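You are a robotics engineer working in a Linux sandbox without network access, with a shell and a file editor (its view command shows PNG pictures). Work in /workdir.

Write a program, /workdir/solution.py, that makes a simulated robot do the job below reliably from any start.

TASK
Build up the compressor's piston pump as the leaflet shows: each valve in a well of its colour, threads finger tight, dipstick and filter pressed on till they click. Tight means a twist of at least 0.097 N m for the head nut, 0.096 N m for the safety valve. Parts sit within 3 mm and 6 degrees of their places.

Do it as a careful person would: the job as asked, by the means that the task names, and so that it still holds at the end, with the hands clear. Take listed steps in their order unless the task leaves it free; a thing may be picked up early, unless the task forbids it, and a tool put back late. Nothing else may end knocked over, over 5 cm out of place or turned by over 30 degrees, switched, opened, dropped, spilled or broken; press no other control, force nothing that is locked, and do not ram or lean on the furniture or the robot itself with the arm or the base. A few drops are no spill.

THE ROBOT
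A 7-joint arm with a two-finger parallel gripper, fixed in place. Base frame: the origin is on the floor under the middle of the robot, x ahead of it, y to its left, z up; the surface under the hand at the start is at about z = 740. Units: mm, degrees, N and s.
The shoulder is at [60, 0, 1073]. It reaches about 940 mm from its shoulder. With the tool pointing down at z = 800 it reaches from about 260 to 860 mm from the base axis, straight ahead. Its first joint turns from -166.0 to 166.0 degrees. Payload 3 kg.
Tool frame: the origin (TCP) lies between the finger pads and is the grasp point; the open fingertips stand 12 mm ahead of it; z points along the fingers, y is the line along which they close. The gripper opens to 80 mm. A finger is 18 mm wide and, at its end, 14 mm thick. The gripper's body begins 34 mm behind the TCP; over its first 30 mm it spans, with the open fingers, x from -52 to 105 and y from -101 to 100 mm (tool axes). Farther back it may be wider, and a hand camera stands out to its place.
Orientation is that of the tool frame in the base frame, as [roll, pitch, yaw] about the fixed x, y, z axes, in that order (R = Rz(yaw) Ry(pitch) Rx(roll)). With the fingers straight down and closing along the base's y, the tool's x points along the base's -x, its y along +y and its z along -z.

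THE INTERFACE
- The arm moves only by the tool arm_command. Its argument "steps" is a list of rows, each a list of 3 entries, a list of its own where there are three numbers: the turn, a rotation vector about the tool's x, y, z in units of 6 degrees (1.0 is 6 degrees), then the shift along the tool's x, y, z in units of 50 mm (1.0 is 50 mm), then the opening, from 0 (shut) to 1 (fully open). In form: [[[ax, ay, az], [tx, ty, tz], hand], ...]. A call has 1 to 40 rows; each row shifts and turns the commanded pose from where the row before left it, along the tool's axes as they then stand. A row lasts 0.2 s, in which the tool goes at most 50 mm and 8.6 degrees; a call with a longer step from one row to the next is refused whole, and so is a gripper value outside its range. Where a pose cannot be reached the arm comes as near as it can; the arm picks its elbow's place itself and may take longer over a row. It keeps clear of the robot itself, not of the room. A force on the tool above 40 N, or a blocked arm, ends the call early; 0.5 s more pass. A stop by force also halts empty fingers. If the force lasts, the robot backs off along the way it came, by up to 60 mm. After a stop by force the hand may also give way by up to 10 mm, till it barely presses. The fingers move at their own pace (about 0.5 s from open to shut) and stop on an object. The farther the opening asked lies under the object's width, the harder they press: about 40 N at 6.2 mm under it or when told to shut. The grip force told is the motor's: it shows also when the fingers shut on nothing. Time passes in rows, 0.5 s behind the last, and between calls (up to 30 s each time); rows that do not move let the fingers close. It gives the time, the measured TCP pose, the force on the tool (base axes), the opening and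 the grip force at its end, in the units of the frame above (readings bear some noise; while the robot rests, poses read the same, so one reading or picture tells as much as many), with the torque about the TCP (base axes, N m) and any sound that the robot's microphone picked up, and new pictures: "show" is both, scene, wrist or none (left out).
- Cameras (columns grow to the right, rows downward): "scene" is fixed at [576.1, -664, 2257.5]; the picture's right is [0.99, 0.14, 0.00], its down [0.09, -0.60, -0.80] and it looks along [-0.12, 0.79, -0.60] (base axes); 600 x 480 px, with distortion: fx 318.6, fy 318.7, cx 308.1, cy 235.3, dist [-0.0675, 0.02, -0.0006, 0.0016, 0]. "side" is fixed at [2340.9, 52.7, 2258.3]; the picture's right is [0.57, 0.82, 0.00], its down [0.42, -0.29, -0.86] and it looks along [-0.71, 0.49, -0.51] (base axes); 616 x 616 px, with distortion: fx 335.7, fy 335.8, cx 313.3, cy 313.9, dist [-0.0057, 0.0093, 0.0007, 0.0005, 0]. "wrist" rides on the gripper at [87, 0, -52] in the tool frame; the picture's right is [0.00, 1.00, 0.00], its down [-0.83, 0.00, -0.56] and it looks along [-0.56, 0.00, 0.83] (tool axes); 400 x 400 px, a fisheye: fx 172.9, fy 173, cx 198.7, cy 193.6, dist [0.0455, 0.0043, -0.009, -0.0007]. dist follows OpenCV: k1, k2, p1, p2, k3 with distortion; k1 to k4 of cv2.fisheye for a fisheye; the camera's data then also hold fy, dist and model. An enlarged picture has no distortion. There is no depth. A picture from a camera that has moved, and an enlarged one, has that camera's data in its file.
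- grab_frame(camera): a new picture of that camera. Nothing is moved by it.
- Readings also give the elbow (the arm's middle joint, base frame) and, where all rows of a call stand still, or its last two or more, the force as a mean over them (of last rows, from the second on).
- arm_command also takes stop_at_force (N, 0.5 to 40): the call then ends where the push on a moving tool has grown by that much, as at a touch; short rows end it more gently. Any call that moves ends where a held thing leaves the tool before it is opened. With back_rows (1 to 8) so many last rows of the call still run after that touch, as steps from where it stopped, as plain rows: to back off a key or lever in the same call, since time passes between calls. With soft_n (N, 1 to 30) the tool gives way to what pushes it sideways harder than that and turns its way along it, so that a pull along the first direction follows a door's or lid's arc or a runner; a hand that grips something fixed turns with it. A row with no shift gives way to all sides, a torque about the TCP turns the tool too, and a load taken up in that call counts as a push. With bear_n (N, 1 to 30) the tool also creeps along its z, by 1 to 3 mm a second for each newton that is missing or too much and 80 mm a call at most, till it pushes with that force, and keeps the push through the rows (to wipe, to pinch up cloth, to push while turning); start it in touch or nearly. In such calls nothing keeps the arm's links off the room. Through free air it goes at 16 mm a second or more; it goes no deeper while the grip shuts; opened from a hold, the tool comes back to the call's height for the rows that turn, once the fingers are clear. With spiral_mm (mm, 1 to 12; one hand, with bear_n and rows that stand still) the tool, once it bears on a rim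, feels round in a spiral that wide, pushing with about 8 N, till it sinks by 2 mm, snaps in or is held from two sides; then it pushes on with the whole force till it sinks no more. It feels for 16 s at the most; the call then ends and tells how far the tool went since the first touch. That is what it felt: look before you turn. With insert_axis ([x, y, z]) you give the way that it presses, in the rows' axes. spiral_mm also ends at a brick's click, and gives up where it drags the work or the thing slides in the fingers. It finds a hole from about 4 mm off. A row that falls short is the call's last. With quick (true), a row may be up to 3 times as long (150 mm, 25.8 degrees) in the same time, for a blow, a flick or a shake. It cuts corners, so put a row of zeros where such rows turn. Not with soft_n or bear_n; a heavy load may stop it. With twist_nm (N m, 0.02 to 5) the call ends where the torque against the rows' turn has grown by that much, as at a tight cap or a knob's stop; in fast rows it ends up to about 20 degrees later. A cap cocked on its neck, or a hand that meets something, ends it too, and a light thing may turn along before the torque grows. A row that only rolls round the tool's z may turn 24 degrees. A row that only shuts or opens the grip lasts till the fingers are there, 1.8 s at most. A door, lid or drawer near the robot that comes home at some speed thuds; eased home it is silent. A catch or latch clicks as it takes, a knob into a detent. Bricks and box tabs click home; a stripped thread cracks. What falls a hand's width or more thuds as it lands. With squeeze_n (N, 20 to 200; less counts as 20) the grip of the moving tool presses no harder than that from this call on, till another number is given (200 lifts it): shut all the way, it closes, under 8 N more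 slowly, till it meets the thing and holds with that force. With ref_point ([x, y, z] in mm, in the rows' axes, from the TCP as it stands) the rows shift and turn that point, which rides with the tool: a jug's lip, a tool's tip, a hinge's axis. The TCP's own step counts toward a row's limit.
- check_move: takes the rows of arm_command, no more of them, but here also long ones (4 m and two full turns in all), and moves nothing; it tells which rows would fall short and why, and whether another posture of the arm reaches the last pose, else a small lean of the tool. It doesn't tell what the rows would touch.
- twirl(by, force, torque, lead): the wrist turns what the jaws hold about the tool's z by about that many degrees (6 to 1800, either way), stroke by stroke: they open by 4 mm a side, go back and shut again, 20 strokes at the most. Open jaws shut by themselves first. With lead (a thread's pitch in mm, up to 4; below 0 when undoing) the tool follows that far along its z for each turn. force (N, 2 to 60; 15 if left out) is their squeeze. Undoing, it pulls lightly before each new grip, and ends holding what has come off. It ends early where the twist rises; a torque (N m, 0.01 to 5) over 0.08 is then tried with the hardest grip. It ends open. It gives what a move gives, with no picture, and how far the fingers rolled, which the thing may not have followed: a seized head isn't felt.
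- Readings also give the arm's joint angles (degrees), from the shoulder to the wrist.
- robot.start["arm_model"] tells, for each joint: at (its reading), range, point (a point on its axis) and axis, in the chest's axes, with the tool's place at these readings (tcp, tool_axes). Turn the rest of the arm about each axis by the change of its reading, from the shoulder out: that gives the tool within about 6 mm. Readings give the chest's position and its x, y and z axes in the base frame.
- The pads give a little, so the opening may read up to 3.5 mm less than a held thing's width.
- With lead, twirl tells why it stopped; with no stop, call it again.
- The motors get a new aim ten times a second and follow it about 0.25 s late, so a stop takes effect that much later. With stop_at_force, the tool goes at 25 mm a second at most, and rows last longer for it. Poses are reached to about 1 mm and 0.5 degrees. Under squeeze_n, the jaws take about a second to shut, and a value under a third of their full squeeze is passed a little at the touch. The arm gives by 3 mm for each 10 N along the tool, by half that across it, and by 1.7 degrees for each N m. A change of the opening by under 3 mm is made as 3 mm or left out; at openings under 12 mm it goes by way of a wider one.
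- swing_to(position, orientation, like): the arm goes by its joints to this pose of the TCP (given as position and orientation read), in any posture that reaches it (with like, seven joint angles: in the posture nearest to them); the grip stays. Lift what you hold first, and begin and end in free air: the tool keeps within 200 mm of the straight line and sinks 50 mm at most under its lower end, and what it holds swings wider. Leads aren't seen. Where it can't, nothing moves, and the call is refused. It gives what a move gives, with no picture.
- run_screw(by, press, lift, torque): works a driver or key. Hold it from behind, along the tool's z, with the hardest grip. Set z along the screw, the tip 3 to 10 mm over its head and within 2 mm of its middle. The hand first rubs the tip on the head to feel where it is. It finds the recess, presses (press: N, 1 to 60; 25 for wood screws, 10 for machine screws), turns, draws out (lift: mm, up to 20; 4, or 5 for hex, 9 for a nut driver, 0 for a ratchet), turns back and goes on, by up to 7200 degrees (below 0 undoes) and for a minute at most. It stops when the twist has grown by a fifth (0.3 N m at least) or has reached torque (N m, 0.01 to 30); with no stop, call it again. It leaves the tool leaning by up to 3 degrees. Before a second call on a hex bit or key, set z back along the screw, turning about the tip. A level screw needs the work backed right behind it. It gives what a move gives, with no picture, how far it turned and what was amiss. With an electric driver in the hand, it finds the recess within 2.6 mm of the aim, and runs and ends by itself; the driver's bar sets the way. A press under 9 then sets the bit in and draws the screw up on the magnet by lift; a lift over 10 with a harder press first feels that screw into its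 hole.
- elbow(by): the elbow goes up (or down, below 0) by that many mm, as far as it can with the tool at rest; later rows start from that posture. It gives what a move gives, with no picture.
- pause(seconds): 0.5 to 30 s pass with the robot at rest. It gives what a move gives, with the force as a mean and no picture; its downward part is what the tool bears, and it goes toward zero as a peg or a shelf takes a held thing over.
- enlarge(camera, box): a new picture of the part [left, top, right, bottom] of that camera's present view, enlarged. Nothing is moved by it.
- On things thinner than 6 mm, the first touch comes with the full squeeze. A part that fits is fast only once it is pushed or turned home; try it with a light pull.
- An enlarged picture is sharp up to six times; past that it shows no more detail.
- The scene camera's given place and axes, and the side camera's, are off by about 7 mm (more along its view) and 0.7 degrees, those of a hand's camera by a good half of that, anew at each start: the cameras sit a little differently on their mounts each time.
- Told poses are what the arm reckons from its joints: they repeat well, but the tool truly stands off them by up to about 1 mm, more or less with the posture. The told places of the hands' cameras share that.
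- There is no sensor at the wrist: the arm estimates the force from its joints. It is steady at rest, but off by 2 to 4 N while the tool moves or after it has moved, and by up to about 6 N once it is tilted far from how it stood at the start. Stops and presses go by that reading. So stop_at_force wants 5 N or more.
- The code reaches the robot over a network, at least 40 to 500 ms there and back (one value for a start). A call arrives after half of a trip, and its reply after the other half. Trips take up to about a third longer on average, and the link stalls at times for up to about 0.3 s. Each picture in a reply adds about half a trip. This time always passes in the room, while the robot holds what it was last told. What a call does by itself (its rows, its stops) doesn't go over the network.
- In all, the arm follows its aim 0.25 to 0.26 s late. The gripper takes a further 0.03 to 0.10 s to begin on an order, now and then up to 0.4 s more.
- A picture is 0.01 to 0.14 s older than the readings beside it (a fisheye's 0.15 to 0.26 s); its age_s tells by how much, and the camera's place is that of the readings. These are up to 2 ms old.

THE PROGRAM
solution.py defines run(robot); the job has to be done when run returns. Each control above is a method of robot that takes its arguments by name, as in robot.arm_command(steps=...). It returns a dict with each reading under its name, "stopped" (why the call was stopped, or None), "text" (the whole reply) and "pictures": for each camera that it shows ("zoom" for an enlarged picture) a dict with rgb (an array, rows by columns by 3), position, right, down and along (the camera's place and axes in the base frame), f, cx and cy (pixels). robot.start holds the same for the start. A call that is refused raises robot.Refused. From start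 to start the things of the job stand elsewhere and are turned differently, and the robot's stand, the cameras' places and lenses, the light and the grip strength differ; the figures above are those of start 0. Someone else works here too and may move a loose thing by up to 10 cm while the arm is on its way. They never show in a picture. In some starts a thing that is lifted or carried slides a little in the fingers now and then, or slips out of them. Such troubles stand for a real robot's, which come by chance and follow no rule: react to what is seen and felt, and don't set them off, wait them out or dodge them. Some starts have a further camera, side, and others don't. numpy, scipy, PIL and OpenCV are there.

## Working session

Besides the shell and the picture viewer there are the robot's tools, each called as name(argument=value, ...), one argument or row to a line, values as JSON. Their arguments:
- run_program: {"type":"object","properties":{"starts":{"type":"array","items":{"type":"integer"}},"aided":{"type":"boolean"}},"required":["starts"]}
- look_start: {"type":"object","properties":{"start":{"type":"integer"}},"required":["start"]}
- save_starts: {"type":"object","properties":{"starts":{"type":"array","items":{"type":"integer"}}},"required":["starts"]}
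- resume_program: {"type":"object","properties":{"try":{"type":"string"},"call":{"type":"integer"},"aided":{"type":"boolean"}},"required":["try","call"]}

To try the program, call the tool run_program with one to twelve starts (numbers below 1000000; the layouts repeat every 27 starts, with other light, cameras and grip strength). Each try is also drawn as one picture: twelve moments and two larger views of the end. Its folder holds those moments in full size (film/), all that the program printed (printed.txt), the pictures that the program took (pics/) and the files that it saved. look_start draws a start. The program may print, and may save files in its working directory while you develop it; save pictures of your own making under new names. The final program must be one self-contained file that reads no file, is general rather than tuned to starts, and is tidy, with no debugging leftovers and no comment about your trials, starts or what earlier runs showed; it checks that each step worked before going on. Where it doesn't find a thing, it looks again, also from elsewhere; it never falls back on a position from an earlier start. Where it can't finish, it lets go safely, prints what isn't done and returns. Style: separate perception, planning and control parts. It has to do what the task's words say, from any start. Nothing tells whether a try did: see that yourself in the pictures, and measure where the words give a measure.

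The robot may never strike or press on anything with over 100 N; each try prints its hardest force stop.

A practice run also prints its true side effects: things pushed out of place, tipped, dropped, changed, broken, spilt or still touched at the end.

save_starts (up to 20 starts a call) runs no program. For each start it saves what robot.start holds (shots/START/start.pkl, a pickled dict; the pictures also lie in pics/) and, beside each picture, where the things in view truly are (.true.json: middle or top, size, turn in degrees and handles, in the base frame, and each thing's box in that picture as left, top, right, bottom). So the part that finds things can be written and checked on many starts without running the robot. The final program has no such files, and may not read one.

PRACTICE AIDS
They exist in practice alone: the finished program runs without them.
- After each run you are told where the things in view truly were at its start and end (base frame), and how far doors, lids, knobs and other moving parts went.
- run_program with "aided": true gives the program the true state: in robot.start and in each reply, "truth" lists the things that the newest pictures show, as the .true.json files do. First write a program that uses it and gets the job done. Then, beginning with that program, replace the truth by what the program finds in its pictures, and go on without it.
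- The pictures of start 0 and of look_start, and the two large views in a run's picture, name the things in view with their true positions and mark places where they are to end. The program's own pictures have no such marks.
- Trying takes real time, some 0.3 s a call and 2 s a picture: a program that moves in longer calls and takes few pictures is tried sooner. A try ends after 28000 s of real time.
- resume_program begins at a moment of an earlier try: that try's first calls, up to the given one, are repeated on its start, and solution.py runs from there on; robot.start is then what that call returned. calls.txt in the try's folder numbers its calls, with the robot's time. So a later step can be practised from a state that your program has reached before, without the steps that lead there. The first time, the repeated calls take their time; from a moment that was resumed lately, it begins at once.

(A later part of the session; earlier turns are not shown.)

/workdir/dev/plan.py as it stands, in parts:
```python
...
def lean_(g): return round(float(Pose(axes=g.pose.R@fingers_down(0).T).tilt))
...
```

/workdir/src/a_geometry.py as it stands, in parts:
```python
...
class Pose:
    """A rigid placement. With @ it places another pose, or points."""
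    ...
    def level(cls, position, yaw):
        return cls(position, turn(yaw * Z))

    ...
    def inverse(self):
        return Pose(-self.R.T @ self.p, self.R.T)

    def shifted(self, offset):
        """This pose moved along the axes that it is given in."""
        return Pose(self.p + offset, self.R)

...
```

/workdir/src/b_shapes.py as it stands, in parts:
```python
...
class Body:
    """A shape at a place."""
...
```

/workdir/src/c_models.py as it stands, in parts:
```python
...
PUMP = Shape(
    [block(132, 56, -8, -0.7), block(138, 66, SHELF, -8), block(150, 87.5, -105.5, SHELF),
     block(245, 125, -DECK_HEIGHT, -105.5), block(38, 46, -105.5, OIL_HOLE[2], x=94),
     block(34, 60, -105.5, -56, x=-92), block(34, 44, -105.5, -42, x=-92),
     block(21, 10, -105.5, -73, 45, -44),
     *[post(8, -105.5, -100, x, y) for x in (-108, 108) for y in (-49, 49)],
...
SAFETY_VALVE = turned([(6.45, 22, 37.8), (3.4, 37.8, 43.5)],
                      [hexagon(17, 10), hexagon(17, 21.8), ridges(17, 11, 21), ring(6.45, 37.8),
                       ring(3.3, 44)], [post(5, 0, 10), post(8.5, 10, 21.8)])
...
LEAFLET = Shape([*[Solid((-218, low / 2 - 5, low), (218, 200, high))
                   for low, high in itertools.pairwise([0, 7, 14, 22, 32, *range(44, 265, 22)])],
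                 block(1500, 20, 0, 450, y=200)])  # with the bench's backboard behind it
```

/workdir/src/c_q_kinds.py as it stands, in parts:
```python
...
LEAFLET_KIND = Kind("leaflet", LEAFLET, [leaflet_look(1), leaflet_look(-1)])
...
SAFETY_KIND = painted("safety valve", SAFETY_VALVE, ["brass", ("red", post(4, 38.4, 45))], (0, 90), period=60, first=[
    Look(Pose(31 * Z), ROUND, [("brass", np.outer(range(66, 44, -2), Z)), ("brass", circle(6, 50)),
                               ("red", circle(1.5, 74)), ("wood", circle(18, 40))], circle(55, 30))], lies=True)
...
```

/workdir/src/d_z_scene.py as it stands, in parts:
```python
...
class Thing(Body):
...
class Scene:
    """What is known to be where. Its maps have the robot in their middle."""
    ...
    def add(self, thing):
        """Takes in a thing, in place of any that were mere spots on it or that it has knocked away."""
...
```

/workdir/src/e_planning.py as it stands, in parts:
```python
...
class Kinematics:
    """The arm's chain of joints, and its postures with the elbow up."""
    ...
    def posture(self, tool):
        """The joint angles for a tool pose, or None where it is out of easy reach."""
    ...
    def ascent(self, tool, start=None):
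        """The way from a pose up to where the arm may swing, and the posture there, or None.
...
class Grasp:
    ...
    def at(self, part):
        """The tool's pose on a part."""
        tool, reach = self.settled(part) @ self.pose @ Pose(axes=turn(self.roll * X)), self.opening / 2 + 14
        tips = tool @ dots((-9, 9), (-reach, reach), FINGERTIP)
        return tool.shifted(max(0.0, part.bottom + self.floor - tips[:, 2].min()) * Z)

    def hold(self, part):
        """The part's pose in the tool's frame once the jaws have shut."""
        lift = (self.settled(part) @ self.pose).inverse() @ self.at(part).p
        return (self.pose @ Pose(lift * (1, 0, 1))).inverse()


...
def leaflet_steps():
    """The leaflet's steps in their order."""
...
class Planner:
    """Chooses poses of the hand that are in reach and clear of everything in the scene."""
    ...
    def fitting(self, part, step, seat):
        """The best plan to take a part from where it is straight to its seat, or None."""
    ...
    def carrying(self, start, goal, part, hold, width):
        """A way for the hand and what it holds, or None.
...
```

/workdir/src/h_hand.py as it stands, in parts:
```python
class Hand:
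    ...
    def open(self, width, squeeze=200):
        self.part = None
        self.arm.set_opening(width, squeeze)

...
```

```bash
cd /workdir && cat src/d_z_scene.py; tail -130 runs/052_start213/calls.txt | awk '{printf "%s %s %s | ", $1,$2,$4}'
```

```text
@dataclass(eq=False)
class Thing(Body):
    kind: Kind

    def measure(self, pictures, reach, yaw, others, tilt=0.0):
        """Fits the thing's edges, on the level unless it may tilt. Returns pose and agreement."""
        if self.kind.period == ROUND and abs(self.pose.R[2, 2]) > 0.99:
            yaw = 0
        return locate(self, pictures, (reach, reach, tilt / 3, tilt, tilt, yaw), others, Pose(self.middle))

    def check_ends(self, pictures):
        """Turns a nut's pose over if close pictures show that its countersink is at the other end."""
        over, votes = Pose(10 * Z, turn(180 * X)), []
        for picture in pictures if self.kind is NUT_KIND else ():
            pose = refine(Body(NUT_OUTSIDE, self.pose), [picture], (0.5, 0.5, 0.5, 3, 3, 3))[0]
            for end, is_underside in ((pose, True), (pose @ over, False)):
                if unit(end.p - picture.camera.p) @ end.R[:, 2] > 0.55:
                    pixels = picture.project(end @ np.array([circle(4.7, 0), circle(5.4, 0)]))
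                    inner, outer = np.log(sample(picture.smooth, pixels) + 20)
                    votes.append(is_underside != (np.median(np.abs(inner - outer).mean(1)) > 0.13))
        is_wrong = sum(votes) > len(votes) / 2
        if is_wrong:
            self.pose = self.pose @ over
        return is_wrong


def make_out(kind, looks, views, level, near, scene):
    """How well a further thing of this kind fits these views near a point, and the thing as it fits best.

    In one view it is taken to rest at the level; in several it may also lean, or lie higher.
    """
    pictures, rated = [view.picture for view in views], []

    def rate(look, guess, tilt):
        thing, spin = Thing(kind.shape, guess, kind), 30 if look.period == 60 else max(5, 300 / look.size)
        thing.pose, agreement = thing.measure(pictures, 3, spin, scene.bodies(), tilt)
        is_possible = thing.middle[2] > level - 4.5 and not scene.rules_out(thing)
        return is_possible * agreement * likeness_in(views, look, thing.pose) * (0.9 if tilt else 1), thing, look

    for look in looks:
        def is_open(points):
            return ((apart(points, near) < look.size / 2 + 20)
                    & ~scene.covers(points + 3 * Z, pictures[0].camera.p))
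        yaws = range(0, 360, 45 if look.size < 25 else 180) if look.period == 360 else [0]
        for _, seen in views[0].spot(look, level, 1, is_open):
            frame = seen @ look.resting.inverse()
            guesses = [frame @ Pose.level((0, 0, 0), yaw) @ look.resting for yaw in yaws]
            resting = [rate(look, guess, 0) for guess in guesses]
            rated += resting
            if len(views) > 1:
                best = sorted(zip(resting, guesses), key=lambda pair: -pair[0][0])[:2]
                rated += [rate(look, settle(views, look, guess), 6) for _, guess in best]
    for _ in range(2 if rated and len(views) > 1 else 0):
        _, thing, look = max(rated, key=lambda entry: entry[0])
        rated.append(rate(look, thing.pose, 12))
    return max(rated, key=lambda entry: entry[0], default=(0.0, None))[:2]


def make_out_tumbled(kind, pictures, near, scene):
    """Like make_out, but by its edges alone, for a round thing that may lie any way up."""
    rated, middle = [], (kind.shape.low + kind.shape.high) / 2
    for tilt in (0, 20, 75, 100, 125, 155, 180):
        for azimuth in np.linspace(0, 360, 1 + int(10 * np.sin(np.radians(tilt))), endpoint=False):
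            thing = Thing(kind.shape, Pose(near, turn(tilt * heading(azimuth))) @ Pose(-middle), kind)
            thing.pose, agreement = thing.measure(pictures, 3, 0, scene.bodies(), 14)
            rated.append((0.0 if scene.rules_out(thing) else agreement - 0.2, thing))
    return max(rated, key=lambda pair: pair[0])


def block_under(valve, view, level):
    """The drilled block in which a safety valve stands, turned as a view shows it."""
    places = dots([valve.pose.p[0]], [valve.pose.p[1]], 0) + np.outer(range(0, 360, 6), Z)
    scores, rated = view.match(BLOCK_LOOK, places, level), []
    for place in places[np.argsort(-scores)[:8]]:
        guess = Body(BLOCK, Pose.level((*place[:2], level), place[2]))
        pose, agreement = refine(guess, [view.picture], (2, 2, 0, 0, 0, 3), [valve])
        rated.append((agreement * likeness_in([view], BLOCK_LOOK, pose), pose))
    return Body(BLOCK, max(rated, key=lambda pair: pair[0])[1])


class Scene:
    """What is known to be where. Its maps have the robot in their middle."""

    CELL, SIZE = 2.5, 1000

    def __init__(self):
        self.level = 740.0  # the bench's top
        self.colour = None  # the bench's colour
        self.bench = np.zeros((self.SIZE, self.SIZE), np.uint8)  # where the bench has been seen
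        self.pump = None
        self.fixtures = [Body(Shape([post(115, 0, 1200)]), Pose(SHOULDER * (1, 1, 0)))]
        self.loose, self.fitted = [], []
        self.strayed = set()  # the kinds of which a thing has fallen or been moved

    def bodies(self, without=None):
        return [body for body in self.fixtures + self.loose + self.fitted if body is not without]

    def of_kind(self, kind):
        return [thing for thing in self.loose if thing.kind is kind]

    def lacks(self, kind):
        return sum(thing.kind is kind for thing in self.loose + self.fitted) < kind.count

    def covers(self, points, eye, without=None):
        """Tells for each point whether a known body stands there, or between it and the eye."""
        return np.any([body.hides(points, eye) for body in self.bodies(without)], axis=0)

    def knows(self, thing, eye):
        """Whether a known thing of the same kind is in line with this one, as seen from the eye."""
        ray = unit(eye - thing.middle)
        return any(other.kind is thing.kind and np.linalg.norm(np.cross(other.middle - thing.middle, ray)) < 9
                   for other in self.loose + self.fitted)

    def rules_out(self, thing):
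        """Whether a thing would be within the pump's body or its valve plate, or is a known one."""
        middle = np.r_[thing.middle[:2], max(thing.middle[2], self.level + 3)]
        return (middle[2] < self.pump.pose.p[2] and self.pump.distance(middle[None])[0] < 0
                or any(part.distance(middle[None])[0] < -0.7 for part in self.fitted if part.kind is PLATE_KIND)
                or self.knows(thing, middle + Z))

    def displaced_by(self, thing):
        return [other for other in self.loose if thing.distance(other.middle[None])[0] < 0]

    def add(self, thing):
        """Takes in a thing, in place of any that were mere spots on it or that it has knocked away."""
        for other in self.displaced_by(thing):
            self.loose.remove(other)
            if thing.kind in self.strayed:
                self.strayed.add(other.kind)
        self.loose.append(thing)
        if thing.kind in GASKET_KINDS and thing.pose.tilt < 3 and abs(thing.bottom - self.level - 14) < 3:
            self.fixtures.append(Body(GASKET_REST, thing.pose))

    def forget(self, thing):
        self.loose.remove(thing)
        self.strayed.add(thing.kind)

    def replace(self, shape, *bodies):
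        """Puts these fixtures in place of those that have this shape."""
        self.fixtures = [body for body in self.fixtures if body.shape is not shape] + list(bodies)

    def room(self, points, enough, without=None):
        """The least distance from any body to any of these points, up to what is enough."""
        low, high = points.min(0) - enough, points.max(0) + enough
        return min((body.room(points, enough) for body in self.bodies(without)
                    if np.linalg.norm(body.pose.p - np.clip(body.pose.p, low, high)) < body.shape.radius),
                   default=enough)

    def cells(self, points):
        return points[:, :2] / self.CELL + self.SIZE / 2

    def map_bench(self, view):
        pixels = view.picture.centre + dots((-90, 90), (-90, 90), 0)[:, :2]
        cells = self.cells(view.picture.on_level(pixels, self.level))
        warp = cv2.getPerspectiveTransform(np.float32(pixels), np.float32(cells))
        bare = cv2.erode(np.uint8(view.bare), np.ones((5, 5)))
        self.bench |= cv2.warpPerspective(bare, warp, self.bench.shape, flags=cv2.INTER_NEAREST)


class Relief:
    """Maps of a scene: how high things stand, each made wider by a margin, and the free bench."""

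    def __init__(self, scene, without, margin=0.0):
        self.scene, self.heights = scene, np.full(scene.bench.shape, scene.level, np.float32)
        outlines = [body.pose @ solid.skin(8 if solid.is_round else np.inf)
                    for body in scene.bodies(without) for solid in body.shape.solids]
        for points in sorted(outlines, key=lambda points: points[:, 2].max()):
            hull = cv2.convexHull(np.int32(np.round(scene.cells(points))))
            cv2.fillConvexPoly(self.heights, hull, points[:, 2].max())
        is_empty = self.heights < scene.level + 0.5
        bench = cv2.morphologyEx(scene.bench | ~is_empty, cv2.MORPH_CLOSE, np.ones((35, 35)))
        self.inland, self.free = (cv2.distanceTransform(area, cv2.DIST_L2, 3) * scene.CELL
                                  for area in (bench, bench * is_empty))
        width = 2 * round(margin / scene.CELL) + 1
        self.heights = cv2.dilate(self.heights, cv2.getStructuringElement(cv2.MORPH_ELLIPSE, (width, width)))

    def read(self, table, points):
        columns, rows = np.int32(np.clip(np.round(self.scene.cells(points)), 0, self.scene.SIZE - 1)).T
        return table[rows, columns]

    def room(self, points):
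        """How far the bare bench extends round each point."""
        return self.read(self.free, points)

    def risk(self, points):
        """A measure of how likely a part that falls at each point is to hit something or to leave the bench."""
        return (np.clip(1 - self.room(points) / 70, 0, 1)
                + np.clip(1 - self.read(self.inland, points) / 230, 0, 1))

    def depth(self, points):
        """How far these points have to be lifted till all are clear."""
        return np.max(self.read(self.heights, points) - points[:, 2])
1043 2327.8 arm_command | 1044 2329.2 arm_command | 1045 2331.3 arm_command | 1046 2335.8 arm_command | 1047 2336.7 swing_to | 1048 2339.2 arm_command | 1049 2339.3 enlarge | 1050 2343.2 arm_command | 1051 2344.8 arm_command | 1052 2346.3 arm_command | 1053 2346.4 enlarge | 1054 2376.7 check_move | 1055 2378.5 arm_command | 1056 2380.0 arm_command | 1057 2381.7 arm_command | 1058 2383.1 arm_command | 1059 2385.2 arm_command | 1060 2389.6 arm_command | 1061 2390.5 swing_to | 1062 2393.0 arm_command | 1063 2393.1 enlarge | 1064 2397.0 arm_command | 1065 2398.4 arm_command | 1066 2399.9 arm_command | 1067 2400.1 enlarge | 1068 2430.3 check_move | 1069 2432.1 arm_command | 1070 2433.6 arm_command | 1071 2435.3 arm_command | 1072 2436.7 arm_command | 1073 2438.8 arm_command | 1074 2443.3 arm_command | 1075 2444.2 swing_to | 1076 2446.7 arm_command | 1077 2446.8 enlarge | 1078 2450.7 arm_command | 1079 2452.1 arm_command | 1080 2453.6 arm_command | 1081 2453.7 enlarge | 1082 2483.9 check_move | 1083 2485.8 arm_command | 1084 2487.3 arm_command | 1085 2488.9 arm_command | 1086 2490.4 arm_command | 1087 2492.4 arm_command | 1088 2496.7 arm_command | 1089 2497.6 swing_to | 1090 2500.1 arm_command | 1091 2500.2 enlarge | 1092 2504.0 arm_command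 | 1093 2505.5 arm_command | 1094 2506.9 arm_command | 1095 2507.1 enlarge | 1096 2537.3 check_move | 1097 2539.2 arm_command | 1098 2540.6 arm_command | 1099 2542.3 arm_command | 1100 2543.8 arm_command | 1101 2545.8 arm_command | 1102 2550.3 arm_command | 1103 2551.2 swing_to | 1104 2553.7 arm_command | 1105 2553.8 enlarge | 1106 2557.7 arm_command | 1107 2559.1 arm_command | 1108 2560.6 arm_command | 1109 2560.7 enlarge | 1110 2591.0 check_move | 1111 2592.8 arm_command | 1112 2594.3 arm_command | 1113 2596.0 arm_command | 1114 2597.5 arm_command | 1115 2599.5 arm_command | 1116 2603.8 arm_command | 1117 2604.7 swing_to | 1118 2607.2 arm_command | 1119 2607.3 enlarge | 1120 2611.2 arm_command | 1121 2612.7 arm_command | 1122 2614.1 arm_command | 1123 2614.3 enlarge | 1124 2644.5 check_move | 1125 2646.3 arm_command | 1126 2647.8 arm_command | 1127 2649.4 arm_command | 1128 2650.7 arm_command | 1129 2652.9 arm_command | 1130 2657.5 arm_command | 1131 2658.4 swing_to | 1132 2660.8 arm_command | 1133 2661.0 enlarge | 1134 2665.0 arm_command | 1135 2666.4 arm_command | 1136 2667.9 arm_command | 1137 2668.1 enlarge | 1138 2698.2 check_move | 1139 2700.1 arm_command | 1140 2701.6 arm_command | 1141 2703.2 arm_command | 1142 2704.7 arm_command | 1143 2706.7 arm_command | 1144 2711.2 arm_command | 1145 2712.1 swing_to | 1146 2714.6 arm_command | 1147 2714.7 enlarge | 1148 2718.5 arm_command | 1149 2720.0 arm_command | 1150 2721.5 arm_command | 1151 2721.6 enlarge | 1152 2751.8 check_move | 1153 2753.7 arm_command | 1154 2755.2 arm_command | 1155 2756.8 arm_command | 1156 2758.3 arm_command | 1157 2760.3 arm_command | 1158 2764.8 arm_command | 1159 2765.7 swing_to | 1160 2768.2 arm_command | 1161 2768.3 enlarge | 1162 2772.2 arm_command | 1163 2773.6 arm_command | 1164 2775.1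 arm_command | 1165 2775.3 enlarge | 1166 2805.5 check_move | 1167 2807.4 arm_command | 1168 2808.8 arm_command | 1169 2810.4 arm_command | 1170 2811.9 arm_command | 1171 2814.0 arm_command | 1172 2816.4 arm_command | 
```

View /workdir/runs/052_start213/film.png

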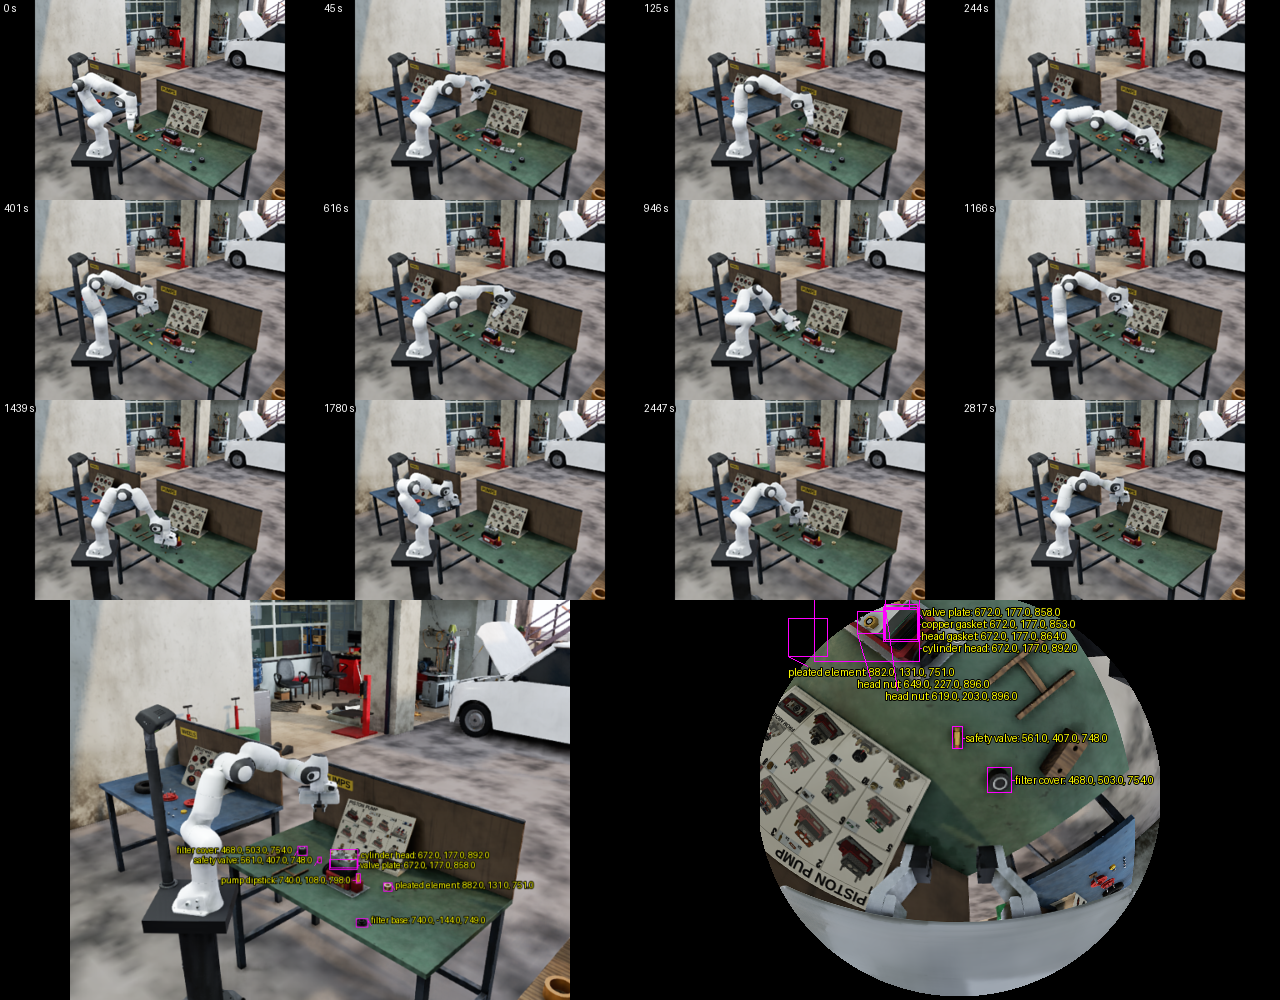

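```bash
cd /workdir && sed -n 830,1045p runs/052_start213/calls.txt | awk '{printf "%s %s %s | ", $1,$2,substr($4,1,5)}'; echo; cat dev/plan.py | head -80; cat dev/lib.py | head -80; cat dev/dg.sh; cat dev/sc.py
```

```text
830 1777.2 arm_c | 831 1780.0 swing | 832 1782.5 arm_c | 833 1782.6 enlar | 834 1786.5 arm_c | 835 1788.0 arm_c | 836 1789.5 arm_c | 837 1789.6 enlar | 838 1790.8 check | 839 1799.5 arm_c | 840 1801.3 arm_c | 841 1801.5 enlar | 842 1803.0 arm_c | 843 1803.2 enlar | 844 1805.0 arm_c | 845 1805.2 enlar | 846 1807.7 arm_c | 847 1807.9 enlar | 848 1811.1 arm_c | 849 1812.4 arm_c | 850 1814.0 arm_c | 851 1820.7 arm_c | 852 1827.2 arm_c | 853 1833.8 arm_c | 854 1840.5 arm_c | 855 1847.1 arm_c | 856 1854.0 arm_c | 857 1860.6 arm_c | 858 1867.3 arm_c | 859 1873.9 arm_c | 860 1875.4 arm_c | 861 1876.7 arm_c | 862 1877.9 arm_c | 863 1879.2 arm_c | 864 1880.5 arm_c | 865 1882.0 arm_c | 866 1883.6 arm_c | 867 1884.9 arm_c | 868 1886.1 arm_c | 869 1887.4 arm_c | 870 1888.6 arm_c | 871 1889.9 arm_c | 872 1891.6 arm_c | 873 1893.3 arm_c | 874 1895.3 arm_c | 875 1895.5 enlar | 876 1897.5 arm_c | 877 1901.2 swing | 878 1903.9 arm_c | 879 1904.1 enlar | 880 1908.0 arm_c | 881 1909.4 arm_c | 882 1910.9 arm_c | 883 1911.0 enlar | 884 1912.2 check | 885 1917.6 arm_c | 886 1917.8 enlar | 887 1919.5 arm_c | 888 1919.7 enlar | 889 1921.6 arm_c | 890 1921.7 enlar | 891 1924.2 arm_c | 892 1925.5 arm_c | 893 1925.6 enlar | 894 1928.8 arm_c | 895 1930.3 arm_c | 896 1932.0 arm_c | 897 1935.4 arm_c | 898 1938.9 arm_c | 899 1942.3 arm_c | 900 1946.0 arm_c | 901 1949.4 arm_c | 902 1952.9 arm_c | 903 1956.2 arm_c | 904 1959.6 arm_c | 905 1962.9 arm_c | 906 1966.4 arm_c | 907 1969.6 arm_c | 908 1973.1 arm_c | 909 1976.3 arm_c | 910 1979.8 arm_c | 911 1983.2 arm_c | 912 1986.7 arm_c |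 913 1990.1 arm_c | 914 1993.4 arm_c | 915 1996.8 arm_c | 916 2000.1 arm_c | 917 2003.4 arm_c | 918 2006.8 arm_c | 919 2010.1 arm_c | 920 2013.6 arm_c | 921 2016.9 arm_c | 922 2020.3 arm_c | 923 2023.8 arm_c | 924 2027.3 arm_c | 925 2030.6 arm_c | 926 2034.0 arm_c | 927 2037.5 arm_c | 928 2041.2 arm_c | 929 2044.6 arm_c | 930 2048.1 arm_c | 931 2051.8 arm_c | 932 2055.2 arm_c | 933 2056.7 arm_c | 934 2057.9 arm_c | 935 2059.2 arm_c | 936 2060.4 arm_c | 937 2061.7 arm_c | 938 2063.2 arm_c | 939 2064.8 arm_c | 940 2066.3 arm_c | 941 2067.6 arm_c | 942 2068.8 arm_c | 943 2070.1 arm_c | 944 2071.3 arm_c | 945 2072.6 arm_c | 946 2074.2 arm_c | 947 2076.3 arm_c | 948 2076.5 enlar | 949 2080.8 arm_c | 950 2083.1 swing | 951 2085.3 arm_c | 952 2085.5 enlar | 953 2089.4 arm_c | 954 2090.8 arm_c | 955 2092.3 arm_c | 956 2092.4 enlar | 957 2093.5 check | 958 2097.6 arm_c | 959 2099.1 arm_c | 960 2101.5 arm_c | 961 2103.2 arm_c | 962 2106.4 swing | 963 2106.7 enlar | 964 2107.1 enlar | 965 2107.8 enlar | 966 2108.6 enlar | 967 2109.4 enlar | 968 2110.0 enlar | 969 2113.6 swing | 970 2122.9 arm_c | 971 2123.0 enlar | 972 2125.4 arm_c | 973 2128.3 swing | 974 2137.7 arm_c | 975 2137.8 enlar | 976 2144.2 arm_c | 977 2147.5 swing | 978 2149.9 arm_c | 979 2150.1 enlar | 980 2154.0 arm_c | 981 2155.4 arm_c | 982 2156.9 arm_c | 983 2157.0 enlar | 984 2161.2 check | 985 2163.9 arm_c | 986 2165.3 arm_c | 987 2166.5 arm_c | 988 2167.7 arm_c | 989 2169.8 arm_c | 990 2173.4 arm_c | 991 2174.5 swing | 992 2176.9 arm_c | 993 2177.1 enlar | 994 2180.9 arm_c | 995 2182.4 arm_c | 996 2183.8 arm_c | 997 2184.0 enlar | 998 2187.8 check | 999 2189.6 arm_c | 1000 2191.1 arm_c | 1001 2192.8 arm_c | 1002 2194.2 arm_c | 1003 2196.2 arm_c | 1004 2200.7 arm_c | 1005 2201.6 swing | 1006 2204.1 arm_c | 1007 2204.2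 enlar | 1008 2208.1 arm_c | 1009 2209.5 arm_c | 1010 2211.0 arm_c | 1011 2211.1 enlar | 1012 2215.2 check | 1013 2217.1 arm_c | 1014 2218.5 arm_c | 1015 2220.2 arm_c | 1016 2221.9 arm_c | 1017 2223.9 arm_c | 1018 2228.2 arm_c | 1019 2229.1 swing | 1020 2231.6 arm_c | 1021 2231.8 enlar | 1022 2235.7 arm_c | 1023 2237.1 arm_c | 1024 2238.6 arm_c | 1025 2238.7 enlar | 1026 2268.9 check | 1027 2270.8 arm_c | 1028 2272.3 arm_c | 1029 2274.2 arm_c | 1030 2275.7 arm_c | 1031 2277.7 arm_c | 1032 2281.9 arm_c | 1033 2283.0 swing | 1034 2285.5 arm_c | 1035 2285.6 enlar | 1036 2289.5 arm_c | 1037 2291.0 arm_c | 1038 2292.4 arm_c | 1039 2292.5 enlar | 1040 2322.8 check | 1041 2324.6 arm_c | 1042 2326.1 arm_c | 1043 2327.8 arm_c | 1044 2329.2 arm_c | 1045 2331.3 arm_c | 
from lib import *
import time
SC=pickle.load(open('/workdir/dev/scenes2.pkl','rb')); KN={k.name:k for k in BENCH_KINDS}
def scene_of(s):
    d=SC[s]; sc=Scene(); sc.pump=Body(PUMP,Pose(*d['pump'])); sc.fixtures.append(sc.pump); sc.level=sc.pump.pose.p[2]-DECK_HEIGHT
    for n,p,R in d['things']:
        if n in KN: sc.add(Thing(KN[n].shape,Pose(p,R),KN[n]))
        elif n=='block2': sc.fixtures.append(Body(BLOCK,Pose(p,R)))
        else:
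            v=[q for m,q,_ in d['things'] if m=='safety valve'][0]; po=min(alike(Pose(p,R),180),key=lambda a:apart(a@(0,-30,0),v)); sc.fixtures.append(Body(BLOCK,po@Pose(-30*Y)))
    sc.bench=np.unpackbits(d['bench']).reshape(1000,1000)
    return sc,Planner(Kinematics(d['start']),sc)
def lean_(g): return round(float(Pose(axes=g.pose.R@fingers_down(0).T).tilt))
def move(pl,part,plan,step,seat):
    part.pose=plan.source; hold=plan.grasp.hold(part); t=pl.placing(part,hold,plan.grasp.opening,step,seat)
    if t is None: return 'NOPLACE'
    w=pl.carrying(plan.grasp.at(part).shifted(12*Z),t@hold.inverse(),part,hold,plan.grasp.width)
    part.pose=t; part.pose=t.shifted((pl.scene.level-part.bottom)*Z); return f't{t.tilt:.0f}'+('' if w else 'NOWAY')
def dry(s):
    sc,pl=scene_of(s); J=Job.__new__(Job); J.scene=sc; J.planner=pl; out=[]; t0=time.time(); tc=0
    for part,step in pl.awkward(leaflet_steps()):
        plan=pl.moving(part,step); out.append(f"[{step.kind.name.split()[-1]} r{radius_of(part.pose.p):.0f} "+(f"{lean_(plan.grasp)} c{plan.grasp.cost:.0f} {move(pl,part,plan,step,J.seat_of(step))}]" if plan else "no]"))
    for step in leaflet_steps():
        seat=J.seat_of(step); txt=''; part=None
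        for _ in range(5):
            if not sc.of_kind(step.kind): txt+='missing'; break
            part,plan=J.choose(sc.of_kind(step.kind),step,seat)
            if plan is None:
                way=pl.nudging(part)
                if way is None: txt+=f'FAIL(r{radius_of(part.pose.p):.0f} {(sc.pump.pose.inverse()@part.pose.p)[:2].round()})'; break
                txt+=f'DRAG(r{radius_of(part.pose.p):.0f})'; part.pose=part.pose.shifted(.7*way.shift); continue
            if plan.target:
                txt+=str(lean_(plan.grasp) or ''); part.pose=plan.source; hold=plan.grasp.hold(part); t1=time.time()
                if not pl.carrying(plan.grasp.at(part).shifted(12*Z),plan.target.shifted((step.entry+10)*Z)@hold.inverse(),part,hold,plan.grasp.width): txt+='NOWAY'
                tc+=time.time()-t1; break
            txt+=f'mv{lean_(plan.grasp)}(r{radius_of(part.pose.p):.0f})'+move(pl,part,plan,step,seat)
        if part: part.pose=seat; sc.loose.remove(part); sc.fitted.append(part)
        if txt: out.append(step.kind.name.split()[-1]+':'+txt)
    return f"{s} {time.time()-t0:.0f}s ({tc:.0f}) "+' '.join(out)
if __name__=='__main__':
    from multiprocessing import Pool
    for r in Pool(2).imap(dry,[int(a) for a in sys.argv[1:]] or sorted(SC)): print(r,flush=True)
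"offline helpers: the program's code plus old logs as Pictures"
import sys,glob,pickle
sys.path.insert(0,'/workdir/dev')
import tools
from tools import loadrun,mont,R_of
import numpy as np
np.set_printoptions(precision=2,suppress=True,linewidth=200)
tag=lambda *a,**k:None
for f in sorted(glob.glob('/workdir/src/*.py')): exec(compile(open(f).read(),f,'exec'))
_th=np.arctan2(.5626,.8267)
NOM=Pose([86.45,0,-52.7],np.array([[0,1,0],[-np.cos(_th),0,-np.sin(_th)],[-np.sin(_th),0,np.cos(_th)]]).T)
def told(p):
    R=np.array([p['right'],p['down'],p['along']]).T; u,_,v=np.linalg.svd(R); return Pose(p['position'],u@v)
def old(p,mount=NOM,opening=None,nom=NOM):
    q=Picture(p,told(p)@nom.inverse(),mount,p.get('opening',80) if opening is None else opening); q.tag=p.get('tag'); return q
def show(pic,bodies=(),k=2,others=(),col=(255,0,255)):
    im=cv2.resize(pic.rgb,None,fx=k,fy=k,interpolation=cv2.INTER_CUBIC)
    for b in bodies:
        s=Sight(pic,b,[o for o in list(bodies)+list(others) if o is not b])
        for u,v in pic.project(b.pose@s.edges[:,:3]):
            cv2.circle(im,(int(round((u+.5)*k-.5)),int(round((v+.5)*k-.5))),1,col,-1)
    return im
def rect(pic,pose,w,h,res):
    xs=(np.arange(int(w/res))+.5)*res-w/2; ys=h/2-(np.arange(int(h/res))+.5)*res
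    a,b=np.meshgrid(xs,ys); uv=pic.project(pose@np.stack([a,b,0*a],-1)).astype(np.float32)
    return cv2.remap(pic.rgb,uv[...,0],uv[...,1],cv2.INTER_CUBIC)
def fitshape(build,x0,pose,pics,spread=(9,9,0,0,0,0),others=(),fixed=(),reaches=(1.5,1,.7,.5,.5,.4),sag=.4):
    "build(**params)->Shape; fits params, pose and a small shift of each picture"
    names=[k for k in x0 if k not in fixed]; x={k:v+(0 if k in fixed else .00137*(i+1)**1.3) for i,(k,v) in enumerate(x0.items())}; free=np.flatnonzero(spread)
    sags=np.zeros((len(pics),3)); nf=len(free); nn=len(names)
    for reach in reaches:
        sh=build(**x); J=[];E=[]
        for n,p in enumerate(pics):
            ps=pose.shifted(sags[n])
            eye=ps.inverse()@p.camera.p; all_=sh.edges_from(eye); mask=p.shows(ps@all_[:,:3],[Body(sh,ps),*others])
            S=Sight(p,Body(sh,ps),others); pl=p.camera.inverse()@ps
            if len(S.edges)<5: continue
            S.search(pl,reach); e=S.errors(pl); cols=np.zeros((len(e),nf+nn+sags.size))
            for c,i in enumerate(free): cols[:,c]=(S.errors(pl.nudged(np.eye(6)[i]*1e-3))-e)/1e-3
            for i in range(3): cols[:,nf+nn+3*n+i]=(S.errors(p.camera.inverse()@ps.shifted(np.eye(3)[i]*1e-3))-e)/1e-3
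            for c,k in enumerate(names):
                for h in(1e-5,-1e-5):
                    ed=build(**{**x,k:x[k]+h}).edges_from(eye)
                    if len(ed)==len(mask): break
                S.edges=ed[mask]; cols[:,nf+c]=(S.errors(pl)-e)/h
            J.append(cols); E.append(e)
        J=np.vstack(J);E=np.concatenate(E); d=np.zeros(J.shape[1])
        pr=np.r_[np.full(nf+nn,.5),np.full(sags.size,9/sag**2)]; cur=np.r_[np.zeros(nf+nn),sags.ravel()]
        for _ in range(8):
            w=1/(1+((E+J@d)/max(.6,reach))**2); H=(J.T*w)@J+np.diag(pr); d=-np.linalg.solve(H,(J.T*w)@E+pr*cur)
        st=np.zeros(6); st[free]=d[:nf]; pose=pose.nudged(st); sags+=d[nf+nn:].reshape(-1,3)
        for k,v in zip(names,d[nf:]): x[k]+=v
    sd=np.sqrt(np.diag(np.linalg.inv(H)))[nf:]
    print('pose',pose.p,round(pose.yaw,2),'med',round(float(np.median(abs(E))),2),'sag',abs(sags).max(0),'\n   ',' '.join(f'{k}={x[k]:.2f}({s:.2f})' for k,s in zip(names,sd)))
    return build(**x),[pose.shifted(s) for s in sags]
def runpics(d,mount=None):
    "the run's enlarged pictures as Pictures, with tags"
    log=loadrun(rundir(d)); out=[]
    for n,e in enumerate(log):
        if 'pic' in e:
            q=Picture(e['reply']['pictures']['zoom'],Pose(*e['pic']['tool']),mount or Pose(*e['pic']['mount']),min(e['pic']['opening'],79.9))
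            q.tags=dict(e.get('tags',[])); q.n=n; q.truth=e['reply'].get('truth'); q.file=e['reply']['pictures']['zoom']['file']; out.append(q)
    return out,log
def rundir(d):
    import os
    if d.startswith('/'): return d
    if '.' in d: d=d.replace('.','_start')
    return f'/workdir/runs/{d}' if os.path.isdir(f'/workdir/runs/{d}') else glob.glob(f'/workdir/runs/{d}*')[0]
_LOGS={}
def rawlog(r):
    if r not in _LOGS:
        if len(_LOGS)>3: _LOGS.clear()
        import os
        d=rundir(r); log=_LOGS[r]=pickle.load(open(d+'/log.pkl','rb'))
        nums=sorted({int(os.path.basename(f).split('_')[0]) for f in glob.glob(d+'/pics/*.png')})
        for k,e in zip(nums,[e for e in log if 'reply' in e and e['reply'].get('pictures')]):
            for c,p in e['reply']['pictures'].items(): p['file']=f'{d}/pics/{k:03d}_{c}.png'
    return _LOGS[r]
def pic(r,n):
    "one picture: the first at or after call n"
#!/bin/bash
# dg.sh RUN.START from to : diag lines between call numbers
r=${1%.*}; s=${1#*.}; awk -v a=${2:-0} -v b=${3:-99999} '{n=substr($1,2)+0} n>=a&&n<=b' /workdir/runs/${r}_start$s/diag.txt | cut -c1-${W:-170}
"scene of a run at a call, with what is fitted"
from lib import *
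import time
KN={k.name:k for k in BENCH_KINDS}
def at(r,n):
    log=pickle.load(open(rundir(r)+'/log.pkl','rb')); sc=Scene()
    d=[v for e in log[:n+1] for k,v in e.get('tags',[]) if k=='scene'][-1]
    sc.pump=Body(PUMP,Pose(*d['pump'])); sc.fixtures.append(sc.pump); sc.level=sc.pump.pose.p[2]-DECK_HEIGHT
    for m,p,R in d['things']:
        if m in KN: sc.add(Thing(KN[m].shape,Pose(p,R),KN[m]))
        elif m=='block2': sc.fixtures.append(Body(BLOCK,Pose(p,R)))
    sc.bench=np.unpackbits(d['bench']).reshape(1000,1000); steps=leaflet_steps()
    while sc.lacks(steps[0].kind):
        s=steps.pop(0); sc.fitted.append(Thing(s.kind.shape,sc.pump.pose@Pose(s.seat),s.kind))
    return sc,Planner(Kinematics(log[0]['reply']),sc),steps
def gs(g): return f'lean {Pose(axes=g.pose.R@fingers_down(0).T).tilt:.0f} {g.pose.p} w {g.width} roll {g.roll} skew {g.skew} rake {g.rake} floor {g.floor}'
def why(pl,tool,opening,part,least=1.2):
    skin=hand_skin(opening); pts=tool@skin; sc=pl.scene
    if np.min(pts[:,2]-np.where(skin[:,2]>-7,-1,2.5))<sc.level: return 'floor'
    nm=lambda b:[n for n,v in globals().items() if v is b.shape][:1]
    for b in sc.bodies(part):
        d=b.distance(pts)
        if d.min()<least: return f'{nm(b)}@{skin[d.argmin()].round()}'
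    a=pl.kinematics.posture(tool)
    if a is None: return 'reach'
    if pl.kinematics.ascent(tool) is None: return 'ascent'
    w=pl.kinematics.wrist_skin(a)
    for b in sc.bodies(part):
        if b.distance(w).min()<3: return f'wrist {nm(b)}'
    if sc.covers(tool.p[None],tool@CAMERA[0].pose.p,part)[0]: return 'sight'
    return 'ok'
def explain(pl,part,choices,top=12):
    import collections; C=collections.Counter(); W=pl.ways(part,choices)
    for cost,g,guises in W:
        for gu in guises:
            tool=g.at(gu); r=part.room(tool@hand_skin(g.opening),2)
            C['self' if r<0.5 else why(pl,tool,g.opening,part).split('@')[0]]+=1
    print(len(W),'ways',C.most_common(top))
def bad(f):
    import plan
    s,k,pose=pickle.load(open(f,'rb')); sc,pl=plan.scene_of(s); steps=leaflet_steps()
    for st in steps[:k]:
        P=sc.of_kind(st.kind); P[0].pose=sc.pump.pose@Pose(st.seat); sc.fitted.append(P[0]); sc.loose.remove(P[0])
    part=sc.of_kind(steps[k].kind)[0]; part.pose=Pose(*pose); return sc,pl,part,steps[k]
```

```bash
cd /workdir && python3 - <<'E'
import json,glob,re,numpy as np
fs=sorted(glob.glob('runs/052_start213/pics/*_zoom.json'),key=lambda f:int(re.findall(r'(\d+)_zoom',f)[0]))
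for f in fs[-52:]:
    d=json.load(open(f)); print(f.split('/')[-1],np.round(d['position']),np.round(d['along'],2),np.round(d['right'],2),round(d['f']))
print(d.keys())
E
```

```text
897_zoom.json [299. 214. 855.] [-0.2   0.53 -0.83] [-0.94 -0.35  0.  ] 1206
901_zoom.json [297. 214. 818.] [-0.17  0.53 -0.83] [-0.95 -0.32 -0.  ] 1072
905_zoom.json [702. 213. 984.] [-0.56 -0.06 -0.83] [ 0.1  -1.    0.01] 152
907_zoom.json [703. 213. 978.] [-0.56 -0.06 -0.83] [ 0.1  -1.    0.01] 1072
909_zoom.json [704. 212. 971.] [-0.56 -0.05 -0.83] [ 0.09 -1.    0.01] 1072
911_zoom.json [703. 211. 966.] [-0.56 -0.05 -0.83] [ 0.08 -1.    0.  ] 1072
940_zoom.json [ 704.  210. 1015.] [-0.56 -0.05 -0.83] [ 0.08 -1.   -0.  ] 1211
944_zoom.json [760. 197. 855.] [ 0.27  0.49 -0.83] [-0.88  0.48 -0.  ] 1206
948_zoom.json [759. 198. 818.] [ 0.27  0.49 -0.83] [-0.88  0.48 -0.  ] 1072
951_zoom.json [652. 105. 987.] [ 0.46  0.32 -0.83] [-0.57  0.82  0.  ] 257
953_zoom.json [653. 105. 977.] [ 0.46  0.32 -0.83] [-0.57  0.82  0.  ] 1072
955_zoom.json [652. 106. 971.] [ 0.46  0.32 -0.83] [-0.57  0.82 -0.  ] 1072
958_zoom.json [652. 106. 966.] [ 0.46  0.32 -0.83] [-0.57  0.82 -0.  ] 1072
1014_zoom.json [ 651.  105. 1015.] [ 0.46  0.32 -0.83] [-0.57  0.82 -0.  ] 1211
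1019_zoom.json [327. 322. 897.] [-0.1   0.55 -0.83] [-0.98 -0.18 -0.  ] 1017
1023_zoom.json [318. 321. 860.] [-0.04  0.56 -0.83] [-1.   -0.07 -0.  ] 661
1030_zoom.json [ 538.  369. 1129.] [ 0.  0. -1.] [-0.61  0.79  0.  ] 275
1031_zoom.json [ 538.  368. 1129.] [ 0.  0. -1.] [-0.61  0.79  0.  ] 1182
1032_zoom.json [ 538.  368. 1129.] [ 0.  0. -1.] [-0.61  0.79  0.  ] 1180
1033_zoom.json [ 538.  368. 1129.] [ 0.  0. -1.] [-0.61  0.79  0.  ] 1182
1034_zoom.json [ 538.  368. 1129.] [ 0.  0. -1.] [-0.61  0.79  0.  ] 1184
1035_zoom.json [ 538.  368. 1129.] [ 0.  0. -1.] [-0.61  0.79  0.  ] 1074
1038_zoom.json [464. 332. 881.] [ 0.15  0.54 -0.83] [-0.96  0.27  0.  ] 626
1042_zoom.json [570. 391. 882.] [-0.54  0.15 -0.83] [-0.28 -0.96  0.  ] 602
1046_zoom.json [455. 342. 868.] [ 0.19  0.4  -0.9 ] [-0.91  0.42 -0.01] 906
1050_zoom.json [455. 342. 832.] [ 0.19  0.4  -0.9 ] [-0.91  0.42 -0.01] 818
1060_zoom.json [563. 328. 869.] [-0.02  0.43 -0.9 ] [-1.   -0.01  0.02] 906
1064_zoom.json [561. 327. 832.] [-0.01  0.43 -0.9 ] [-1.    0.01  0.02] 818
1075_zoom.json [560. 328. 870.] [ 0.02  0.41 -0.91] [-1.    0.   -0.02] 910
1079_zoom.json [559. 330. 834.] [ 0.02  0.41 -0.91] [-1.    0.   -0.02] 820
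1089_zoom.json [562. 328. 868.] [-0.02  0.44 -0.9 ] [-1.    0.    0.02] 904
1093_zoom.json [562. 327. 833.] [-0.02  0.44 -0.9 ] [-1.    0.    0.02] 818
1103_zoom.json [561. 314. 855.] [ 0.01  0.57 -0.82] [-1.    0.   -0.01] 934
1107_zoom.json [560. 315. 818.] [ 0.01  0.58 -0.82] [-1.    0.   -0.01] 931
1118_zoom.json [562. 316. 857.] [-0.01  0.54 -0.84] [-1.   -0.01  0.01] 941
1122_zoom.json [562. 315. 820.] [-0.    0.55 -0.83] [-1.    0.    0.01] 931
1132_zoom.json [560. 314. 853.] [ 0.    0.57 -0.82] [-1. -0. -0.] 930
1136_zoom.json [561. 315. 817.] [-0.01  0.57 -0.82] [-1.   -0.01  0.01] 930
1147_zoom.json [561. 314. 855.] [ 0.01  0.56 -0.83] [-1.   -0.01 -0.02] 943
1151_zoom.json [560. 316. 819.] [ 0.01  0.56 -0.83] [-1.   -0.   -0.02] 931
1161_zoom.json [562. 315. 856.] [-0.02  0.56 -0.83] [-1.   -0.    0.02] 936
1165_zoom.json [561. 314. 819.] [-0.02  0.56 -0.83] [-1.   -0.01  0.02] 930
1175_zoom.json [562. 314. 856.] [ 0.    0.56 -0.83] [-1.  0. -0.] 940
1179_zoom.json [560. 316. 818.] [ 0.    0.56 -0.83] [-1.  0. -0.] 930
1190_zoom.json [563. 315. 855.] [-0.01  0.56 -0.83] [-1.   -0.01  0.01] 936
1194_zoom.json [562. 315. 819.] [-0.01  0.56 -0.83] [-1.   -0.    0.01] 930
1204_zoom.json [563. 314. 855.] [-0.    0.57 -0.82] [-1. -0.  0.] 940
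1208_zoom.json [561. 316. 818.] [ 0.    0.57 -0.82] [-1. -0. -0.] 930
1218_zoom.json [562. 315. 855.] [-0.    0.56 -0.83] [-1.   -0.    0.01] 936
1222_zoom.json [563. 316. 819.] [-0.    0.56 -0.83] [-1.   -0.    0.01] 930
1233_zoom.json [562. 314. 854.] [-0.01  0.57 -0.82] [-1.   -0.01  0.  ] 937
1237_zoom.json [562. 316. 819.] [-0.01  0.56 -0.83] [-1.   -0.01  0.  ] 931
dict_keys(['position', 'right', 'down', 'along', 'f', 'cx', 'cy', 'age_s'])
```

save_starts(
  starts=[213,218],
)

```text
shots/213: start.pkl, pics/000_scene.true.json, pics/000_wrist.true.json, pics/000_side.true.json
shots/218: start.pkl, pics/000_scene.true.json, pics/000_wrist.true.json, pics/000_side.true.json
```

```bash
cd /workdir && cp -r src src_old11 && nproc && free -g | head -2 && cat dev/va.py | head -60; ls shots | head -50; python3 - <<'E'
import pickle,numpy as np
SC=pickle.load(open('/workdir/dev/scenes2.pkl','rb'))
for s,d in SC.items(): print(s,np.round(d['pump'][0]),end=' | ')
E
```

```text
2
               total        used        free      shared  buff/cache   available
Mem:               3           0           3           0           0           3
"va.py run:n run:n ... : the pictures at or after these calls"
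from lib import *
ims=[];L=[]
for a in sys.argv[1:]:
    r,n=a.split(':'); p=pic(r,int(n)); ims.append(p.rgb); L.append(f'{r} {p.n}')
cols=min(len(ims),3 if len(ims)<=6 else 4)
mont(ims,cols,'/workdir/view/a.png',L,size=min(500,1400//cols))
0
1
10
100
101
102
103
104
105
106
107
108
109
11
110
111
112
113
114
115
116
117
118
119
12
13
14
15
16
17
18
19
2
20
21
213
218
22
23
24
25
26
27
28
29
3
30
31
32
33
0 [424. 425. 852.] | 1 [495. 354. 852.] | 2 [495. 496. 852.] | 3 [425. 423. 853.] | 4 [495. 495. 852.] | 5 [566. 282. 852.] | 10 [354. 496. 852.] | 11 [496. 424. 852.] | 12 [353. 495. 852.] | 13 [423. 567. 853.] | 14 [500. 200. 852.] | 15 [494. 355. 852.] | 7 [424. 354. 853.] | 8 [282. 496. 852.] | 9 [353. 495. 852.] | 
```

```bash
cd /workdir/dev && cat > sv.py <<'E'
from lib import *
import time, json
from plan import SC, scene_of, lean_
st=pickle.load(open('/workdir/shots/213/start.pkl','rb'))
def scene213(upto='safety valve',pump=(672,177)):
    sc=Scene(); sc.pump=Body(PUMP,Pose.level((*pump,852),-45)); sc.fixtures.append(sc.pump)
    sc.bench[:]=0
    ij=np.mgrid[:1000,:1000][::-1].reshape(2,-1).T; P=np.c_[(ij-500)*2.5,np.zeros(len(ij))]; L=sc.pump.pose.inverse()@P
    sc.bench=np.uint8((abs(L[:,0])<620)&(L[:,1]>-220)&(L[:,1]<380)).reshape(1000,1000)
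    sc.add(Thing(LEAFLET,sc.pump.pose@Pose((0,235,-112)),LEAFLET_KIND))
    steps=leaflet_steps()
    while steps[0].kind.name!=upto:
        s=steps.pop(0); sc.fitted.append(Thing(s.kind.shape,sc.pump.pose@Pose(s.seat),s.kind))
    return sc,Planner(Kinematics(st),sc),steps[0]
if __name__=='__main__':
    sc,pl,step=scene213(); seat=sc.pump.pose@Pose(step.seat)
    for yaw in (90,-90):
        part=Thing(SAFETY_VALVE,Pose.level((561,407,740),yaw)@SAFETY_KIND.looks[2].resting,SAFETY_KIND); sc.loose.append(part)
        print('axis',part.pose.R[:,2]); t=time.time(); plan=pl.fitting(part,step,seat); print(time.time()-t)
        if plan:
            g=plan.grasp; part.pose=plan.source; hold=g.hold(part); goal=plan.target.shifted((step.entry+10)*Z)@hold.inverse()
            print(lean_(g),g.pose.p,'goal',goal.p,goal.R[:,2],pl.kinematics.posture(goal),'asc',pl.kinematics.ascent(goal.shifted(45*Z)))
            print('carry',pl.carrying(g.at(part).shifted(12*Z),goal,part,hold,g.width) is not None)
        sc.loose.remove(part)
    print(pl.kinematics.range)
E
python3 sv.py; cat /workdir/shots/213/pics/000_scene.true.json | python3 -c "
import json,sys
for t in json.load(sys.stdin): print(t['name'],t.get('centre'),t.get('yaw')) if isinstance(t,dict) else print(t)" | tail -8
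```

```text
axis [0. 1. 0.]
0.7601795196533203
81 [ 0.  0. 21.] goal [684.54 155.6  935.2 ] [ 0.7   0.7  -0.16] [   5.4    22.48    0.    126.31  132.17   58.12 -157.11] asc (<lib.Pose object at 0x7f177bf03cb0>, <lib.Pose object at 0x7f177bf03590>, array([   6.61,   10.34,    0.  ,  127.38,  127.34,   50.45, -147.2 ]))
carry True
axis [ 0. -1.  0.]
1.110482931137085
81 [ 0.  0. 21.] goal [692.1  154.61 935.2 ] [-0.49  0.86 -0.16] [ -4.03  57.43   0.    66.73  61.78 111.68  47.59] asc (<lib.Pose object at 0x7f177bedd550>, <lib.Pose object at 0x7f177bedd670>, array([ -4.42,  48.42,   0.  ,  68.85,  64.16, 115.1 ,  54.1 ]))
carry True
[[-158.  158.]
 [ -93.   93.]
 [-158.  158.]
 [  32.  168.]
 [-158.  158.]
 [ -27.  173.]
 [-203.  113.]]
time_s
things
```

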